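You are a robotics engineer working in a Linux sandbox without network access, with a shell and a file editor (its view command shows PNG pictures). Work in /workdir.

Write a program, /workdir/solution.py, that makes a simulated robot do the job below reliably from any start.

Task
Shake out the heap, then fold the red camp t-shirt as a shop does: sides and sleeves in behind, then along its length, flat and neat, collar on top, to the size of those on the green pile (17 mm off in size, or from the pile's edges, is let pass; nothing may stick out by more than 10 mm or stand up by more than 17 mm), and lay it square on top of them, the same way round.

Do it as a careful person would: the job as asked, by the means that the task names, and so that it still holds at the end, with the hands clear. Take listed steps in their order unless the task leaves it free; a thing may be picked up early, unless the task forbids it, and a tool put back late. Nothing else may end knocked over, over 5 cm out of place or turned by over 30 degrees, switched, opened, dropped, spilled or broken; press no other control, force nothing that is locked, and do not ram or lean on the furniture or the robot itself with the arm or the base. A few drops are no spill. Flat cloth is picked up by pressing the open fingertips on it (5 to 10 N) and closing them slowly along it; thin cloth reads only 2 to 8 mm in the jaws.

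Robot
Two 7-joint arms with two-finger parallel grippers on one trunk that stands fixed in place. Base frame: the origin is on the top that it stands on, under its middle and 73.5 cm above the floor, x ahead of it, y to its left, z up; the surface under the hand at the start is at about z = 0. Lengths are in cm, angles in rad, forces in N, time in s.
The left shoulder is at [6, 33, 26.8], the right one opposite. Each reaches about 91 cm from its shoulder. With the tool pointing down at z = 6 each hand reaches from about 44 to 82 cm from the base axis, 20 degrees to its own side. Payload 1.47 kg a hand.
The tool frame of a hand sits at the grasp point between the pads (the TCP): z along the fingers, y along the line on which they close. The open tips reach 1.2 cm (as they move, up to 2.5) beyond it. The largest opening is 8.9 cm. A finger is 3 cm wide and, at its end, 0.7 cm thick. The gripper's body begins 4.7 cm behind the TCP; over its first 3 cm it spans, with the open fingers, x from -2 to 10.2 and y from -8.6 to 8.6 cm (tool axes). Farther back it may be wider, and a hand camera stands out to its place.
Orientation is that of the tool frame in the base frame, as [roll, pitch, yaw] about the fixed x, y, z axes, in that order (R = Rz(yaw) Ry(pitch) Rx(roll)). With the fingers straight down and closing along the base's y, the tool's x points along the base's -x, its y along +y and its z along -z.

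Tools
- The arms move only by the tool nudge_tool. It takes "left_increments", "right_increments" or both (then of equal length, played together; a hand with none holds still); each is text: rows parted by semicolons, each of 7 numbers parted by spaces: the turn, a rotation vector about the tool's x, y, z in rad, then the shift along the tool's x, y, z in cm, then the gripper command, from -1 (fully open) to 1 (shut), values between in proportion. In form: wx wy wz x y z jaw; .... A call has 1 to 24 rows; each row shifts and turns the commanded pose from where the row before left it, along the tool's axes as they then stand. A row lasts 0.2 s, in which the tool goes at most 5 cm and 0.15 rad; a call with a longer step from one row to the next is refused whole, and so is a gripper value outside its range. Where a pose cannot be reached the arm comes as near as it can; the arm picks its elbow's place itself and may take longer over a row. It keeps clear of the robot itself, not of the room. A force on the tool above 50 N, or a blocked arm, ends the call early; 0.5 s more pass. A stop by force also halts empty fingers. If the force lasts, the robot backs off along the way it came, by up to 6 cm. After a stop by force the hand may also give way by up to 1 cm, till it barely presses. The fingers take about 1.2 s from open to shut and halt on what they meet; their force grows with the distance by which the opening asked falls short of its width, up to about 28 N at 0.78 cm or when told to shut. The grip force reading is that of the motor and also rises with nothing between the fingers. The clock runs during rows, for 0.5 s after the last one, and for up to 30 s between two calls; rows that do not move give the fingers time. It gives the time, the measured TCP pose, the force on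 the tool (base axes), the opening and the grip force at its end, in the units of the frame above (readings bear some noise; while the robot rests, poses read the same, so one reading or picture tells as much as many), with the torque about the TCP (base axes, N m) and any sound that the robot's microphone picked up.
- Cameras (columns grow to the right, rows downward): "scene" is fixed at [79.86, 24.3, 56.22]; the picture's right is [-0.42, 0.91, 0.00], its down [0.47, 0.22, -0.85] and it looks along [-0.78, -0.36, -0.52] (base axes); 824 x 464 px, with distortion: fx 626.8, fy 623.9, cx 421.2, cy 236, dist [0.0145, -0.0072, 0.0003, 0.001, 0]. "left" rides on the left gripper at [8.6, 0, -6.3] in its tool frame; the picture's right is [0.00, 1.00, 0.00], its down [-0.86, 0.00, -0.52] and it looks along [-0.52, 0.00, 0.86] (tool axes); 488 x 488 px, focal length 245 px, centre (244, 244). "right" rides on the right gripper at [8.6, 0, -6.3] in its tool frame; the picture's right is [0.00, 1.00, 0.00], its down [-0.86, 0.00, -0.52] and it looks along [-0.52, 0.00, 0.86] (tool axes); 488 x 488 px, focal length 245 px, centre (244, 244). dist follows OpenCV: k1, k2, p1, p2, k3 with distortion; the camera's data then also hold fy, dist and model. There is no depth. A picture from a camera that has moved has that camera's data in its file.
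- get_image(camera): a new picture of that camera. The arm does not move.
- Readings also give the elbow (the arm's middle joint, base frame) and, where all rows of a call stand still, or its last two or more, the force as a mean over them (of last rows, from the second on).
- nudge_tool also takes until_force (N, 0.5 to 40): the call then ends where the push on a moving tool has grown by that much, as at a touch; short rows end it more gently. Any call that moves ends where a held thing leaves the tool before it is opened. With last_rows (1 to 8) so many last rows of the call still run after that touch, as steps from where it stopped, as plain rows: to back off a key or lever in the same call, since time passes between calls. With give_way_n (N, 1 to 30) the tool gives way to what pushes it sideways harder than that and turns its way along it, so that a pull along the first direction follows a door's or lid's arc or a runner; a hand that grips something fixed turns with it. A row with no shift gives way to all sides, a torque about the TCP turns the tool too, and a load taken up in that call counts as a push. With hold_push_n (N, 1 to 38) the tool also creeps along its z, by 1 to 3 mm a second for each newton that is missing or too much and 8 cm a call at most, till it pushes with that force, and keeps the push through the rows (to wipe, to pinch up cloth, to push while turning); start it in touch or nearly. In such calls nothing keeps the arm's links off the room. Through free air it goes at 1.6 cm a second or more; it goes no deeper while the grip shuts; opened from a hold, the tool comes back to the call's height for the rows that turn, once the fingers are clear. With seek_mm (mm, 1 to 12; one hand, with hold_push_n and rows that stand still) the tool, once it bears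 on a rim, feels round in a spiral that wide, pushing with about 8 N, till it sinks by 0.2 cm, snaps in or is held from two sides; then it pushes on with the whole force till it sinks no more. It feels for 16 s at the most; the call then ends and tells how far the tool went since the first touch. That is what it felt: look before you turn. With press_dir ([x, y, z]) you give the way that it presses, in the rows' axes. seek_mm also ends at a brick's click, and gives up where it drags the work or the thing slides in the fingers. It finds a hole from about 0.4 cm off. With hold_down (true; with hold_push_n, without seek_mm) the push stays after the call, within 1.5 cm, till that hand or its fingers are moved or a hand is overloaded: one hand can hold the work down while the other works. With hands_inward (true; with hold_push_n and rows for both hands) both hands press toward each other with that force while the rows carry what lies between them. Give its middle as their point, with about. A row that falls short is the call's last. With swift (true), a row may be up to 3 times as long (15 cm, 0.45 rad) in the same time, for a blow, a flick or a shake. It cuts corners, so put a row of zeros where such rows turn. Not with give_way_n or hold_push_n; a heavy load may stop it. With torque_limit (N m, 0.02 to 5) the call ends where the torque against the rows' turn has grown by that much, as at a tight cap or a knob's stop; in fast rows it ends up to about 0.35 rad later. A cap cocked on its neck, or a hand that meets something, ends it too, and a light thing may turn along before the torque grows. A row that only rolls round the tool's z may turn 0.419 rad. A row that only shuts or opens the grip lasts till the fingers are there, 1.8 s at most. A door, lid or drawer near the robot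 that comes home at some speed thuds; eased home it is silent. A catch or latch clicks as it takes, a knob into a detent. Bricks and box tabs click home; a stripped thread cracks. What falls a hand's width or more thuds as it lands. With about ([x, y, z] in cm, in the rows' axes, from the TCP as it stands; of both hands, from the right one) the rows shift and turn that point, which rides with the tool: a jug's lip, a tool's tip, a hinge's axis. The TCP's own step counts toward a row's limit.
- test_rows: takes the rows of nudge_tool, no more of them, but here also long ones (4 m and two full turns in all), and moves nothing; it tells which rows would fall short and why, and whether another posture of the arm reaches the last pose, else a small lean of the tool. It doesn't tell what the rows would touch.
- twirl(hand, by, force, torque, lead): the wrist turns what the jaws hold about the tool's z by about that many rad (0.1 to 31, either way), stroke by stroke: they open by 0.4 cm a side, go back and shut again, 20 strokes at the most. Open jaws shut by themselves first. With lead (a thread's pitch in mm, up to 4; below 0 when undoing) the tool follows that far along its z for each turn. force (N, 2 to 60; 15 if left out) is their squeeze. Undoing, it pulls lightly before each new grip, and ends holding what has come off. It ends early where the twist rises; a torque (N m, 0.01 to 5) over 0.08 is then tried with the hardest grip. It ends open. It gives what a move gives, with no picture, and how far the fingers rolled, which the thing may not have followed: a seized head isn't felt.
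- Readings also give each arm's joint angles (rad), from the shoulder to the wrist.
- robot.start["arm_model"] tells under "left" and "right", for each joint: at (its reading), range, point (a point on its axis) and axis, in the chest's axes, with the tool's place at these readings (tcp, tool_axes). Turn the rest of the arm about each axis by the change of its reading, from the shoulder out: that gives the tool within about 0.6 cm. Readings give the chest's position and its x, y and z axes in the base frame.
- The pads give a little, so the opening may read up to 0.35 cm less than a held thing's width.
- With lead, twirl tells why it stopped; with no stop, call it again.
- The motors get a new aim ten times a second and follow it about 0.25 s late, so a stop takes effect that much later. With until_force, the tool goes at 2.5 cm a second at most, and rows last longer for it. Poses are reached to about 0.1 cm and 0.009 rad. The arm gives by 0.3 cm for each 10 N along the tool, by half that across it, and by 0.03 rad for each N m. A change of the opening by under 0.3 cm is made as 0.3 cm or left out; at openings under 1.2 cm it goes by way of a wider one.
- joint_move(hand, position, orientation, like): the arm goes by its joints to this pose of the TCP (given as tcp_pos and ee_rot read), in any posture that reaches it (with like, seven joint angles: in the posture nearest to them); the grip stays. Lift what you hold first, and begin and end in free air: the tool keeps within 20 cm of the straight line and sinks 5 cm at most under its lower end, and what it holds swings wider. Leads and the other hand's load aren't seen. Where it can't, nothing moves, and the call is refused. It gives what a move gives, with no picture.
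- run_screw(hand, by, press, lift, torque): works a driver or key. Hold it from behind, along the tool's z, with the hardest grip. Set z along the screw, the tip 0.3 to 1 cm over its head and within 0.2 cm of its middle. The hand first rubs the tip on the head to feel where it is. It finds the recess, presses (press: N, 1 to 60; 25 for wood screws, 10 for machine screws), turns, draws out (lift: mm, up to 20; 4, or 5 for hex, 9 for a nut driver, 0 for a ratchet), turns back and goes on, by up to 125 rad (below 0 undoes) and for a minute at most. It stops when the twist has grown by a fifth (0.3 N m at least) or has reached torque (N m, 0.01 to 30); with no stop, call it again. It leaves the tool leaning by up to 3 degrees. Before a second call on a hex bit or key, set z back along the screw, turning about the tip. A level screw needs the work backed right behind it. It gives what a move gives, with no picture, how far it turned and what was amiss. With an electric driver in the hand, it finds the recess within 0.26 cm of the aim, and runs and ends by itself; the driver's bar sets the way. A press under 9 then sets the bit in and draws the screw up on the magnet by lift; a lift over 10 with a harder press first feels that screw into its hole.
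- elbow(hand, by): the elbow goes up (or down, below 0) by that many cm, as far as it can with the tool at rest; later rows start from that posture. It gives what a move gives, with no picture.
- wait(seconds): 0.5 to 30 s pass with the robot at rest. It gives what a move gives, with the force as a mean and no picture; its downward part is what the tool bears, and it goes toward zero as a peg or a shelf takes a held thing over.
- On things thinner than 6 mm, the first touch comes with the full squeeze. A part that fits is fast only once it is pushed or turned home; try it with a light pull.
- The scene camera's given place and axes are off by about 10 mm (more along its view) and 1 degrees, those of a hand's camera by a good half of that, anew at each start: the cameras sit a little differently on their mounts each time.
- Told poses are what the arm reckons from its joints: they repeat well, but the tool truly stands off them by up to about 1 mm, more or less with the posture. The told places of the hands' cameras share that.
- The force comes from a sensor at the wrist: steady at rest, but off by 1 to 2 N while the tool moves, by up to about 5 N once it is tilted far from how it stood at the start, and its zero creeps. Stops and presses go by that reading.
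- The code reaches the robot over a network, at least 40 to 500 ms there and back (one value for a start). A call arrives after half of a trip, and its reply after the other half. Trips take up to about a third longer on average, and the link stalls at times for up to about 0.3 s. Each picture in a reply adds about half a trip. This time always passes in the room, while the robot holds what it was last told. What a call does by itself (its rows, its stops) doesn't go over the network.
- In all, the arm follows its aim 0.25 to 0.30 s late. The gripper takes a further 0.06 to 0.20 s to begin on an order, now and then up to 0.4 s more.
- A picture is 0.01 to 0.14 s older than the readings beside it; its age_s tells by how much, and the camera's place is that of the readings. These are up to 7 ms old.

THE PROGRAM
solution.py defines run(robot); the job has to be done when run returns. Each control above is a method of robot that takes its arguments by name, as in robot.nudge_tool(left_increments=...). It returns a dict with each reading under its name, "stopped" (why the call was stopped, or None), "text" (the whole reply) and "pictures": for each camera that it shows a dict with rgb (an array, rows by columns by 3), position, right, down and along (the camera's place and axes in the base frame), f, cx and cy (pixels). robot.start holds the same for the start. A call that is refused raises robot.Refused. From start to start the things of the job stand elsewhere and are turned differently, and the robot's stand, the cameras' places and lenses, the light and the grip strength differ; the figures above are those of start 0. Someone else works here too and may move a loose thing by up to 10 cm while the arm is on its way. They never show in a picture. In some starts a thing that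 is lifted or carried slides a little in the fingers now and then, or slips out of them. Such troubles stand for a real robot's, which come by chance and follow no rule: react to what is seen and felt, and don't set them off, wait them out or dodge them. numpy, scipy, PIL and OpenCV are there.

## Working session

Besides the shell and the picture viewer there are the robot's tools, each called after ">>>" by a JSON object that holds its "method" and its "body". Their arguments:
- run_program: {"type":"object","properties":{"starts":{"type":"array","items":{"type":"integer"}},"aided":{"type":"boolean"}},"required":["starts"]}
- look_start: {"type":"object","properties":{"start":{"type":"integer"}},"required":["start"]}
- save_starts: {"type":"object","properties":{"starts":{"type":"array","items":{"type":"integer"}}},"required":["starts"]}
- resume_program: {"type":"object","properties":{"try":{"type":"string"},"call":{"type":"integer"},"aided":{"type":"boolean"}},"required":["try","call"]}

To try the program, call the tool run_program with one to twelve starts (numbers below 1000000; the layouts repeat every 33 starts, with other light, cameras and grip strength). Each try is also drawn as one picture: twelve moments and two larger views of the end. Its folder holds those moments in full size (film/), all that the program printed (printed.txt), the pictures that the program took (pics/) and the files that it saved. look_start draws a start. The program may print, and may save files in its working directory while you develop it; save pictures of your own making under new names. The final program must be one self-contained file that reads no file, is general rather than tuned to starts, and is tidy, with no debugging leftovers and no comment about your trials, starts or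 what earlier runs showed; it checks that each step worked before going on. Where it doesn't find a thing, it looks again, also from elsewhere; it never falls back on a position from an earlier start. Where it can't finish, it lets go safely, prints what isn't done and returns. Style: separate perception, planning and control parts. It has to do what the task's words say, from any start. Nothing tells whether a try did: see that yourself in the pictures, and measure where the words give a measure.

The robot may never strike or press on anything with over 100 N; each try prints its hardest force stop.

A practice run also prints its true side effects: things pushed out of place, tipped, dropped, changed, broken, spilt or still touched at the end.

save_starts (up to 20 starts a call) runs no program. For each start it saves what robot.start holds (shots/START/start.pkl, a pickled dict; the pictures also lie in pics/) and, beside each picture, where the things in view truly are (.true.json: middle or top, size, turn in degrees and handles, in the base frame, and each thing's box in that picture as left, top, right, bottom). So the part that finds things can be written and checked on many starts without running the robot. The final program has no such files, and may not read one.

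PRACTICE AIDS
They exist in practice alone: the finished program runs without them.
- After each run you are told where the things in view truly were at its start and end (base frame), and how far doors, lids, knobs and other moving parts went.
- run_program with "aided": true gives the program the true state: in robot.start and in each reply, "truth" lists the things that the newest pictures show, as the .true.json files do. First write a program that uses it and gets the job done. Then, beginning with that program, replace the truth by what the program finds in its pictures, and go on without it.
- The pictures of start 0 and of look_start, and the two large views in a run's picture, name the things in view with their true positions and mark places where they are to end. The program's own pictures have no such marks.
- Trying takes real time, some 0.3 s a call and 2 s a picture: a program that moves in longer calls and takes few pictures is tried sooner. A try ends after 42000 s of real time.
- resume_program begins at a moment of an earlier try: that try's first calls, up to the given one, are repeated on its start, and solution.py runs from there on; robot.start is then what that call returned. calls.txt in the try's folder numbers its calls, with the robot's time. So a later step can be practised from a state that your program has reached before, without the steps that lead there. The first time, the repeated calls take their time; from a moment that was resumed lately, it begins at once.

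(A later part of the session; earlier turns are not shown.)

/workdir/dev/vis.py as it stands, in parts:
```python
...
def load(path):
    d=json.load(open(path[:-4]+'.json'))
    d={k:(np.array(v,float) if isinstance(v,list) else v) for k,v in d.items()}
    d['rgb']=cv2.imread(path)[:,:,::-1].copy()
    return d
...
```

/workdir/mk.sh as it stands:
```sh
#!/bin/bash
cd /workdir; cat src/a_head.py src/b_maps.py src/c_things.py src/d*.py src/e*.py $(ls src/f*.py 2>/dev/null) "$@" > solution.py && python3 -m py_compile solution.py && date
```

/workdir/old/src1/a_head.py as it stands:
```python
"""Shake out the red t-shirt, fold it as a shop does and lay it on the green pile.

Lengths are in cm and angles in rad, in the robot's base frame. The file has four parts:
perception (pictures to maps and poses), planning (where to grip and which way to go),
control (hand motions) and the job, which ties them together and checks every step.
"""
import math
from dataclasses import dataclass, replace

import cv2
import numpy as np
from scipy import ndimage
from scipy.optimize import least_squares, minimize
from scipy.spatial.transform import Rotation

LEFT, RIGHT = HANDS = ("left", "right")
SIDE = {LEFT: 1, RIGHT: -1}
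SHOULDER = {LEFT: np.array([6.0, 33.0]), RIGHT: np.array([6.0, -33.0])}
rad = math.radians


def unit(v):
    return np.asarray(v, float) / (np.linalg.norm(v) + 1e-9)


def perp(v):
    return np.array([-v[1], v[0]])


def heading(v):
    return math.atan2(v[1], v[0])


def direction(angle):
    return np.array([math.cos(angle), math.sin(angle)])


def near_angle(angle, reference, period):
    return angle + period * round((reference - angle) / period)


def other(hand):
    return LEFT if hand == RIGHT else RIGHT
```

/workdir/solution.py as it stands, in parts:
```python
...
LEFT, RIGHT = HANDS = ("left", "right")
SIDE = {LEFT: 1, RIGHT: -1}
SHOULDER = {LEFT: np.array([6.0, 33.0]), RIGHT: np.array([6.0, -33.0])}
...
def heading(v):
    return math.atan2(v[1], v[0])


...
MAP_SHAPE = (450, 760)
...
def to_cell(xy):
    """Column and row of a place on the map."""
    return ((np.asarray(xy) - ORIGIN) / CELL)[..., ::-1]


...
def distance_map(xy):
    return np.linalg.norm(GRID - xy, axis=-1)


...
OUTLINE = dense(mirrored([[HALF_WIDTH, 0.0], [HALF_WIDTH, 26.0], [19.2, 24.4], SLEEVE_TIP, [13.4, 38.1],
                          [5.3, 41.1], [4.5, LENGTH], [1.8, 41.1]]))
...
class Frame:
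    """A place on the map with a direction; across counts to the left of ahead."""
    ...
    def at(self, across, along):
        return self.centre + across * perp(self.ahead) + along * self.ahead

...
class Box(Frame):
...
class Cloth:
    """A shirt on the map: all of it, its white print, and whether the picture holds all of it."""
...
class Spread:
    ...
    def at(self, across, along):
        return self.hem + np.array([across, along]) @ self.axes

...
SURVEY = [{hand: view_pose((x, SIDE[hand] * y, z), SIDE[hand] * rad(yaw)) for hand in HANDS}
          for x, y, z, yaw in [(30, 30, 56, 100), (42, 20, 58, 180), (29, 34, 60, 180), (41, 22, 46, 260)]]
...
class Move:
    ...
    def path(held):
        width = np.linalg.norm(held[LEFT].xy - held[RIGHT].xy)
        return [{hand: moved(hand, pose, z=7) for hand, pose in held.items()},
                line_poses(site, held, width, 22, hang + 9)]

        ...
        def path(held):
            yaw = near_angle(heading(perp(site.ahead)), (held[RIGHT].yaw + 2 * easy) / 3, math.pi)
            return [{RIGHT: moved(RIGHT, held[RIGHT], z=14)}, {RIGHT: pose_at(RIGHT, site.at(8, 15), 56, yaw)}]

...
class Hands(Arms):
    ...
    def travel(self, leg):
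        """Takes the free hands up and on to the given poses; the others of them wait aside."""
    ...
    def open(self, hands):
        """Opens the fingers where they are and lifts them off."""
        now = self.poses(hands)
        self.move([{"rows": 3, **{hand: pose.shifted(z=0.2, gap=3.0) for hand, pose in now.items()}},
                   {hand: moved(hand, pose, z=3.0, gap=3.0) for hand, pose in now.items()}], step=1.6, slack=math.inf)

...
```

```bash
cd /workdir && cat > dev/wrap.py <<'E'
_run, _Job = run, Job
class Cap(Exception): pass
class Job(_Job):
    def survey(s):
        super().survey(); r=s.hands.robot
        r.notes.update(mounts=s.mounts,table=np.packbits(s.table))
    def attempt(s):
        try: super().attempt()
        finally:
            if s.room: s.hands.robot.notes.update(pile=vars(s.room.pile),airing=vars(s.airing),folding=vars(s.folding))
    def shirt(s,*a,**k):
        if s.hands.reply["t"]>CAP: raise Cap
        return super().shirt(*a,**k)
def run(robot):
    global print
    robot=Spy(robot); print=lambda *a: robot.log("##",*a)
    try: _run(robot)
    except Cap: print("CAP")
    finally: _pk.dump(robot.rec,open("rec.pkl","wb"))
E
cat > dev/mock.py <<'E'
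import sys,pickle; sys.path.insert(0,'/workdir')
import solution as S; from solution import *
L=pickle.load(open('/workdir/dev/layouts.pkl','rb')); l=L[int(sys.argv[1])]
class Mock:
    class Refused(Exception): pass
    def __init__(s):
        s.start=pickle.load(open('/workdir/shots/8/start.pkl','rb')); s.rep={k:v for k,v in s.start.items()}; s.t=0
    def nudge_tool(s,**k):
        r=dict(s.rep); r['stopped']=None
        for h in HANDS:
            if h+'_increments' not in k: continue
            R=Rotation.from_euler('xyz',r[h+'_ee_rot']).as_matrix(); p=np.array(r[h+'_tcp_pos'],float); j=list(r[h+'_joint angles']); rows=k[h+'_increments'].split(';'); assert len(rows)<=24
            for row in rows:
                v=np.array(row.split(),float); m=3 if k.get('swift') else 1
                assert np.linalg.norm(v[3:6])<=5*m and np.linalg.norm(v[:3])<=.15*m,(row,k)
                a=heading(p[:2]-SHOULDER[h]); p=p+R@v[3:6]; R=R@Rotation.from_rotvec(v[:3]).as_matrix(); j[6]+=SIDE[h]*(-v[2]-(heading(p[:2]-SHOULDER[h])-a))
            r[h+'_tcp_pos']=list(p); r[h+'_ee_rot']=Rotation.from_matrix(R).as_euler('xyz'); r[h+'_joint angles']=j; r[h+'_finger_gap']=max(0.3,(1-v[6])/2*8.9)
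        s.t+=len(rows)*.2+.7; s.rep=r
        f=sys._getframe(1); n=[]
        while f: n.append(f.f_code.co_name); f=f.f_back
        if '-v' in sys.argv: print(f"{s.t:.0f}",'/'.join(n[1:4][::-1]),len(rows),*[(np.round(r[h+'_tcp_pos']).tolist(),round(r[h+'_joint angles'][6],1)) for h in HANDS])
        return r
    def test_rows(s,**k): return {}
    def get_image(s,camera): return {"pictures":{camera:s.start['pictures'][camera]}}
def poly(F,pts,white=None):
    m=np.zeros(MAP_SHAPE,np.uint8); cv2.fillPoly(m,[to_cell(np.array([F.at(*p) for p in pts])).round().astype(np.int32)],1)
    return Cloth(m>0,distance_map(F.at(*white))<4 if white else m>9,True)
P=Box(l["pile"][0],-l["pile"][1],*l["pile"][2:]); rect=lambda w,a,b:[[w,a],[w,b],[-w,b],[-w,a]]
def survey(s):
    s.table=np.unpackbits(l['table']).reshape(MAP_SHAPE)>0; s.mounts={h:np.zeros(6) for h in HANDS}; s.places={"red":np.array([40,-5.]),"green":P.centre}
    for leg in SURVEY: s.hands.travel(leg)
Job.survey=survey; cnt={}
def fc(view,z,colour,within):
    f=sys._getframe(1); n=[]
    while f:
        n.append(f.f_code.co_name)
        if 'self' in f.f_locals and isinstance(f.f_locals['self'],Job): J=f.f_locals['self']; loc=f.f_locals if f.f_code.co_name=='fold_side' else locals().get('loc',{})
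        f=f.f_back
    if colour=='green': return poly(P,rect(9,-10.8,10.8),(0,4))
    A,F=J.airing,J.folding
    if 'trail' in n or 'take_far_tip' in n: return poly(A,[[18,15],[0,22],[-28,15],[0,8]])
    if 'take_sleeves' in n or 'open_out' in n: return poly(A,[[24,-1],[-25,-1],[-14,27],[6,19]])
    if 'take_hem' in n: return poly(Frame(A.at(0,31),-A.ahead),OUTLINE)
    if 'inspect' in n: return poly(P,rect(9.3,-11,11),(0,4))
    if 'packet' in n: return poly(F,rect(9.3,-4,18.3),(0,12))
    if 'strip' in n: return poly(F,rect(9.3,-2,39))
    if 'pull_sleeves' in n:
        cnt['p']=cnt.get('p',0)+1
        if cnt['p']==1: return poly(F,np.clip(OUTLINE,[-19,-9],[19,99])-[0,2])
    if loc.get('side')==LEFT: return poly(F,np.clip(OUTLINE,[-9.3,-9],[99,99])-[0,2])
    return poly(F,OUTLINE-[0,2])
S.find_cloth=fc; S.ATTEMPTS=2
run(Mock())
E
./mk.sh; time python3 dev/mock.py 12 -v
```

```text
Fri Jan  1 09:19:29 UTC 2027
4 run/survey/travel 15 ([29.0, 37.0, 48.0], np.float64(-1.4)) ([29.0, -37.0, 48.0], np.float64(-1.1))
7 run/survey/travel 13 ([35.0, 20.0, 50.0], np.float64(0.6)) ([35.0, -20.0, 50.0], np.float64(0.8))
9 run/survey/travel 5 ([22.0, 34.0, 52.0], np.float64(0.1)) ([22.0, -34.0, 52.0], np.float64(0.3))
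12 run/survey/travel 13 ([40.0, 15.0, 38.0], np.float64(2.0)) ([40.0, -15.0, 38.0], np.float64(2.3))
15 seek/look/travel 13 ([27.0, 47.0, 30.0], np.float64(0.9)) ([25.0, 12.0, 42.0], np.float64(1.6))
17 seek/look/travel 5 ([27.0, 47.0, 30.0], np.float64(0.9)) ([33.0, -5.0, 50.0], np.float64(1.2))
19 seek/look/travel 7 ([27.0, 47.0, 30.0], np.float64(0.9)) ([23.0, -35.0, 50.0], np.float64(0.3))
22 persist/trail/take 13 ([27.0, 47.0, 30.0], np.float64(0.9)) ([30.0, -16.0, 15.0], np.float64(-0.6))
24 persist/trail/take 5 ([27.0, 47.0, 30.0], np.float64(0.9)) ([30.0, -16.0, 4.0], np.float64(-0.6))
27 persist/trail/take 10 ([27.0, 47.0, 30.0], np.float64(0.9)) ([30.0, -16.0, 4.0], np.float64(-0.6))
30 persist/trail/carry 14 ([27.0, 47.0, 30.0], np.float64(0.9)) ([30.0, -24.0, 59.0], np.float64(-0.8))
33 trail/shake/carry 8 ([27.0, 47.0, 30.0], np.float64(0.9)) ([30.0, -24.0, 59.0], np.float64(-0.8))
38 persist/trail/carry 23 ([27.0, 47.0, 30.0], np.float64(0.9)) ([30.0, -62.0, 5.0], np.float64(-2.1))
40 attempt/open_out/release 7 ([27.0, 47.0, 30.0], np.float64(0.9)) ([30.0, -65.0, 8.0], np.float64(-2.1))
41 seek/look/travel 3 ([27.0, 47.0, 30.0], np.float64(0.9)) ([30.0, -65.0, 18.0], np.float64(-2.1))
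45 seek/look/travel 13 ([27.0, 47.0, 30.0], np.float64(0.9)) ([23.0, -36.0, 50.0], np.float64(0.2))
48 persist/trail/take 13 ([27.0, 47.0, 30.0], np.float64(0.9)) ([30.0, -16.0, 15.0], np.float64(-0.6))
50 persist/trail/take 5 ([27.0, 47.0, 30.0], np.float64(0.9)) ([30.0, -16.0, 4.0], np.float64(-0.6))
52 persist/trail/take 10 ([27.0, 47.0, 30.0], np.float64(0.9)) ([30.0, -16.0, 4.0], np.float64(-0.6))
56 persist/trail/carry 14 ([27.0, 47.0, 30.0], np.float64(0.9)) ([30.0, -24.0, 58.0], np.float64(-0.8))
58 trail/shake/carry 8 ([27.0, 47.0, 30.0], np.float64(0.9)) ([30.0, -24.0, 58.0], np.float64(-0.8))
63 persist/trail/carry 23 ([27.0, 47.0, 30.0], np.float64(0.9)) ([30.0, -62.0, 4.0], np.float64(-2.1))
67 take_far_tip/look/travel 16 ([23.0, -22.0, 42.0], np.float64(1.4)) ([30.0, -62.0, 4.0], np.float64(-2.1))
71 persist/take_far_tip/take 13 ([30.0, -16.0, 16.0], np.float64(-0.3)) ([30.0, -62.0, 4.0], np.float64(-2.1))
72 persist/take_far_tip/take 5 ([30.0, -16.0, 4.0], np.float64(-0.3)) ([30.0, -62.0, 4.0], np.float64(-2.1))
75 persist/take_far_tip/take 10 ([30.0, -16.0, 4.0], np.float64(-0.3)) ([30.0, -62.0, 4.0], np.float64(-2.1))
78 persist/take_far_tip/carry 10 ([37.0, -9.0, 43.0], np.float64(-0.5)) ([37.0, -55.0, 44.0], np.float64(-1.8))
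79 drape/stretch/carry 2 ([37.0, -9.0, 43.0], np.float64(-0.5)) ([37.0, -56.0, 44.0], np.float64(-1.8))
81 drape/shake/carry 8 ([37.0, -9.0, 43.0], np.float64(-0.5)) ([37.0, -56.0, 44.0], np.float64(-1.8))
86 open_out/drape/carry 20 ([15.0, -9.0, 3.0], np.float64(-0.1)) ([15.0, -55.0, 3.0], np.float64(-2.3))
88 open_out/drape/release 7 ([11.0, -9.0, 6.0], np.float64(-0.0)) ([12.0, -55.0, 6.0], np.float64(-2.5))
89 seek/look/travel 3 ([11.0, -9.0, 18.0], np.float64(-0.0)) ([12.0, -55.0, 18.0], np.float64(-2.5))
93 seek/look/travel 14 ([27.0, 47.0, 31.0], np.float64(-1.5)) ([24.0, -32.0, 50.0], np.float64(0.5))
96 persist/take_sleeves/take 14 ([15.0, -10.0, 15.0], np.float64(0.5)) ([40.0, -45.0, 15.0], np.float64(1.0))
98 persist/take_sleeves/take 5 ([15.0, -10.0, 4.0], np.float64(0.5)) ([40.0, -45.0, 4.0], np.float64(1.0))
101 persist/take_sleeves/take 10 ([15.0, -10.0, 4.0], np.float64(0.5)) ([40.0, -45.0, 4.0], np.float64(1.0))
104 persist/take_sleeves/carry 11 ([37.0, -10.0, 43.0], np.float64(-0.5)) ([37.0, -54.0, 43.0], np.float64(1.4))
105 drape/stretch/carry 5 ([37.0, -9.0, 43.0], np.float64(-0.5)) ([37.0, -56.0, 43.0], np.float64(1.3))
108 drape/shake/carry 8 ([37.0, -9.0, 43.0], np.float64(-0.5)) ([37.0, -56.0, 43.0], np.float64(1.3))
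112 open_out/drape/carry 20 ([15.0, -9.0, 3.0], np.float64(-0.1)) ([15.0, -55.0, 3.0], np.float64(0.8))
114 open_out/drape/release 7 ([11.0, -9.0, 6.0], np.float64(-0.0)) ([12.0, -55.0, 6.0], np.float64(0.6))
116 seek/look/travel 3 ([11.0, -9.0, 17.0], np.float64(-0.0)) ([12.0, -55.0, 18.0], np.float64(0.6))
119 seek/look/travel 14 ([27.0, 47.0, 30.0], np.float64(-1.5)) ([24.0, -32.0, 50.0], np.float64(0.5))
123 persist/take_hem/take 16 ([46.0, -18.0, 15.0], np.float64(-0.6)) ([46.0, -46.0, 16.0], np.float64(1.7))
125 persist/take_hem/take 5 ([46.0, -18.0, 3.0], np.float64(-0.6)) ([46.0, -46.0, 3.0], np.float64(1.7))
127 persist/take_hem/take 10 ([44.0, -18.0, 3.0], np.float64(-0.5)) ([44.0, -46.0, 3.0], np.float64(1.6))
131 persist/take_hem/carry 12 ([42.0, -8.0, 51.0], np.float64(-0.5)) ([44.0, -36.0, 51.0], np.float64(1.8))
132 drape/stretch/carry 2 ([42.0, -8.0, 51.0], np.float64(-0.5)) ([44.0, -37.0, 51.0], np.float64(1.8))
134 drape/shake/carry 8 ([42.0, -8.0, 51.0], np.float64(-0.5)) ([44.0, -37.0, 51.0], np.float64(1.8))
137 lay_flat/drape/carry 13 ([50.0, -8.0, 31.0], np.float64(-0.7)) ([52.0, -36.0, 31.0], np.float64(1.8))
141 lay_flat/drape/carry 13 ([20.0, -11.0, 3.0], np.float64(-0.1)) ([22.0, -38.0, 3.0], np.float64(1.6))
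143 lay_flat/drape/release 7 ([17.0, -11.0, 6.0], np.float64(-0.1)) ([19.0, -38.0, 6.0], np.float64(1.5))
144 seek/look/travel 4 ([17.0, -11.0, 18.0], np.float64(-0.1)) ([26.0, -40.0, 18.0], np.float64(1.5))
148 seek/look/travel 14 ([27.0, 47.0, 31.0], np.float64(-1.5)) ([34.0, -23.0, 50.0], np.float64(0.7))
laid out: 1.00 of the outline is in place
151 persist/pull_sleeves/take 13 ([51.0, -3.0, 15.0], np.float64(0.8)) ([54.0, -40.0, 16.0], np.float64(0.2))
153 persist/pull_sleeves/take 5 ([51.0, -3.0, 3.0], np.float64(0.8)) ([54.0, -40.0, 3.0], np.float64(0.2))
155 persist/pull_sleeves/take 10 ([51.0, -5.0, 3.0], np.float64(0.9)) ([54.0, -39.0, 3.0], np.float64(0.2))
157 persist/pull_sleeves/carry 7 ([48.0, 1.0, 3.0], np.float64(0.8)) ([51.0, -45.0, 3.0], np.float64(0.1))
160 persist/pull_sleeves/release 8 ([48.0, 5.0, 6.0], np.float64(0.8)) ([51.0, -49.0, 6.0], np.float64(-0.0))
161 seek/look/travel 3 ([48.0, 5.0, 18.0], np.float64(0.8)) ([51.0, -49.0, 18.0], np.float64(-0.0))
164 seek/look/travel 11 ([27.0, 47.0, 31.0], np.float64(-0.4)) ([34.0, -23.0, 50.0], np.float64(0.7))
169 persist/fold_side/take 20 ([23.0, -39.0, 15.0], np.float64(1.5)) ([52.0, -46.0, 16.0], np.float64(0.1))
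170 persist/fold_side/take 5 ([23.0, -39.0, 3.0], np.float64(1.5)) ([52.0, -46.0, 3.0], np.float64(0.1))
173 persist/fold_side/take 10 ([23.0, -37.0, 3.0], np.float64(1.5)) ([52.0, -44.0, 3.0], np.float64(0.1))
177 persist/fold_side/carry 14 ([22.0, -29.0, 4.0], np.float64(1.5)) ([50.0, -18.0, 4.0], np.float64(0.6))
179 persist/fold_side/release 7 ([22.0, -26.0, 7.0], np.float64(1.5)) ([50.0, -15.0, 7.0], np.float64(0.7))
180 seek/look/travel 4 ([22.0, -27.0, 18.0], np.float64(1.5)) ([50.0, -16.0, 17.0], np.float64(0.7))
184 seek/look/travel 17 ([27.0, 47.0, 30.0], np.float64(-0.4)) ([34.0, -23.0, 50.0], np.float64(0.7))
the first side: 0.2 cm off
187 persist/fold_side/take 12 ([49.0, 2.0, 16.0], np.float64(0.8)) ([21.0, -8.0, 16.0], np.float64(1.4))
189 persist/fold_side/take 5 ([49.0, 2.0, 3.0], np.float64(0.8)) ([21.0, -8.0, 3.0], np.float64(1.4))
192 persist/fold_side/take 10 ([49.0, 0.0, 3.0], np.float64(0.8)) ([21.0, -10.0, 3.0], np.float64(1.3))
195 persist/fold_side/carry 15 ([50.0, -25.0, 4.0], np.float64(1.1)) ([22.0, -19.0, 4.0], np.float64(1.1))
197 persist/fold_side/release 7 ([50.0, -28.0, 7.0], np.float64(1.1)) ([22.0, -22.0, 7.0], np.float64(0.9))
199 seek/look/travel 4 ([50.0, -27.0, 17.0], np.float64(1.1)) ([23.0, -20.0, 17.0], np.float64(1.0))
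203 seek/look/travel 18 ([27.0, 47.0, 30.0], np.float64(-0.4)) ([34.0, -23.0, 50.0], np.float64(0.7))
the width: 0.2 cm off
207 persist/draw_in/take 15 ([19.0, -16.0, 16.0], np.float64(3.1)) ([20.0, -32.0, 16.0], np.float64(2.0))
209 persist/draw_in/take 5 ([19.0, -16.0, 4.0], np.float64(3.1)) ([20.0, -32.0, 4.0], np.float64(2.0))
211 persist/draw_in/take 10 ([21.0, -16.0, 4.0], np.float64(3.1)) ([22.0, -32.0, 4.0], np.float64(2.0))
213 persist/draw_in/carry 6 ([14.0, -17.0, 4.0], np.float64(3.2)) ([15.0, -32.0, 4.0], np.float64(2.0))
215 persist/draw_in/release 7 ([11.0, -17.0, 7.0], np.float64(3.3)) ([12.0, -32.0, 7.0], np.float64(2.0))
217 seek/look/travel 5 ([11.0, -17.0, 18.0], np.float64(3.3)) ([27.0, -30.0, 18.0], np.float64(2.0))
221 seek/look/travel 15 ([27.0, 47.0, 31.0], np.float64(1.2)) ([34.0, -23.0, 50.0], np.float64(0.7))
the width: 0.2 cm off
225 persist/fold_length/take 16 ([58.0, -14.0, 15.0], np.float64(2.5)) ([59.0, -29.0, 16.0], np.float64(2.0))
226 persist/fold_length/take 5 ([58.0, -14.0, 4.0], np.float64(2.5)) ([59.0, -29.0, 4.0], np.float64(2.0))
229 persist/fold_length/take 10 ([56.0, -14.0, 4.0], np.float64(2.5)) ([57.0, -29.0, 4.0], np.float64(2.0))
233 persist/fold_length/carry 15 ([37.0, -15.0, 20.0], np.float64(2.8)) ([38.0, -30.0, 20.0], np.float64(2.0))
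236 persist/fold_length/carry 14 ([17.0, -17.0, 4.0], np.float64(3.1)) ([20.0, -32.0, 4.0], np.float64(2.0))
239 persist/fold_length/release 8 ([12.0, -17.0, 7.0], np.float64(3.2)) ([15.0, -32.0, 7.0], np.float64(2.0))
240 seek/look/travel 4 ([13.0, -17.0, 17.0], np.float64(3.2)) ([27.0, -31.0, 17.0], np.float64(2.0))
244 seek/look/travel 15 ([27.0, 47.0, 30.0], np.float64(1.2)) ([25.0, 12.0, 42.0], np.float64(1.6))
246 seek/look/travel 9 ([27.0, 47.0, 31.0], np.float64(1.2)) ([20.0, -24.0, 34.0], np.float64(1.0))
the size: 0.2 cm off
250 persist/stack/take 15 ([22.0, -14.0, 15.0], np.float64(1.4)) ([24.0, -33.0, 15.0], np.float64(0.3))
252 persist/stack/take 5 ([22.0, -14.0, 4.0], np.float64(1.4)) ([24.0, -33.0, 4.0], np.float64(0.3))
254 persist/stack/take 10 ([23.0, -16.0, 4.0], np.float64(1.4)) ([24.0, -31.0, 4.0], np.float64(0.5))
257 persist/stack/carry 11 ([36.0, -15.0, 29.0], np.float64(1.2)) ([37.0, -31.0, 29.0], np.float64(0.4))
261 persist/stack/carry 15 ([39.0, 23.0, 25.0], np.float64(0.8)) ([44.0, 9.0, 25.0], np.float64(0.9))
264 persist/stack/carry 12 ([25.0, 17.0, 9.0], np.float64(1.2)) ([30.0, 3.0, 9.0], np.float64(1.1))
267 persist/stack/release 9 ([23.0, 22.0, 14.0], np.float64(1.1)) ([32.0, -1.0, 14.0], np.float64(1.0))
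268 seek/look/travel 4 ([23.0, 21.0, 17.0], np.float64(1.1)) ([32.0, -1.0, 18.0], np.float64(1.0))
270 seek/look/travel 7 ([27.0, 47.0, 31.0], np.float64(-0.1)) ([25.0, 12.0, 39.0], np.float64(1.6))
the size: 0.3 cm off
the place on the pile: 0.3 cm off
274 run/put_down/travel 14 ([27.0, 47.0, 30.0], np.float64(-0.1)) ([27.0, -47.0, 30.0], np.float64(-0.1))
The red shirt lies folded on the green pile.
real	0m1.833s
user	0m1.945s
sys	0m0.071s
```

```bash
cd /workdir && echo 'CAP=340' > dev/cap.py && ./mk.sh dev/spy.py dev/wrap.py dev/cap.py; python3 - <<'E'
import pickle
s=pickle.load(open('/workdir/shots/8/start.pkl','rb'))
print([j['range'] for j in s['arm_model']['left']['joints']] if 'joints' in s['arm_model']['left'] else s['arm_model']['left'])
E
```

```text
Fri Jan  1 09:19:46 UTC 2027
{'at': [1.06046, -0.44227, -0.3906, 2.0361, -0.1604, 1.51756, -2.4288], 'range': [[-3.05433, 3.05433], [-2.02458, 2.05949], [-3.05433, 3.05433], [-0.05236, 3.15905], [-3.05433, 3.05433], [-1.65806, 3.10669], [-3.05433, 3.05433]], 'point': [[6.0, 33.0, 0.0], [6.0, 33.0, 0.0], [-0.12, 43.94, 26.48], [3.76, 41.09, 28.56], [30.77, 19.42, 34.42], [30.77, 19.42, 34.42], [36.5, 14.41, 24.73]], 'axis': [[0.0, 0.0, -1.0], [0.8726, 0.4884, 0.0], [0.209, -0.3734, -0.9038], [0.6388, 0.7519, -0.1629], [-0.7555, 0.6531, 0.0519], [0.6539, 0.7566, -0.0035], [0.0013, 0.0035, 1.0]], 'slides': [False, False, False, False, False, False, False], 'tcp': [36.48, 14.36, 9.75], 'tool_axes': [[-1.0, -0.0002, 0.0013], [-0.0002, 1.0, -0.0035], [-0.0013, -0.0035, -1.0]]}
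```

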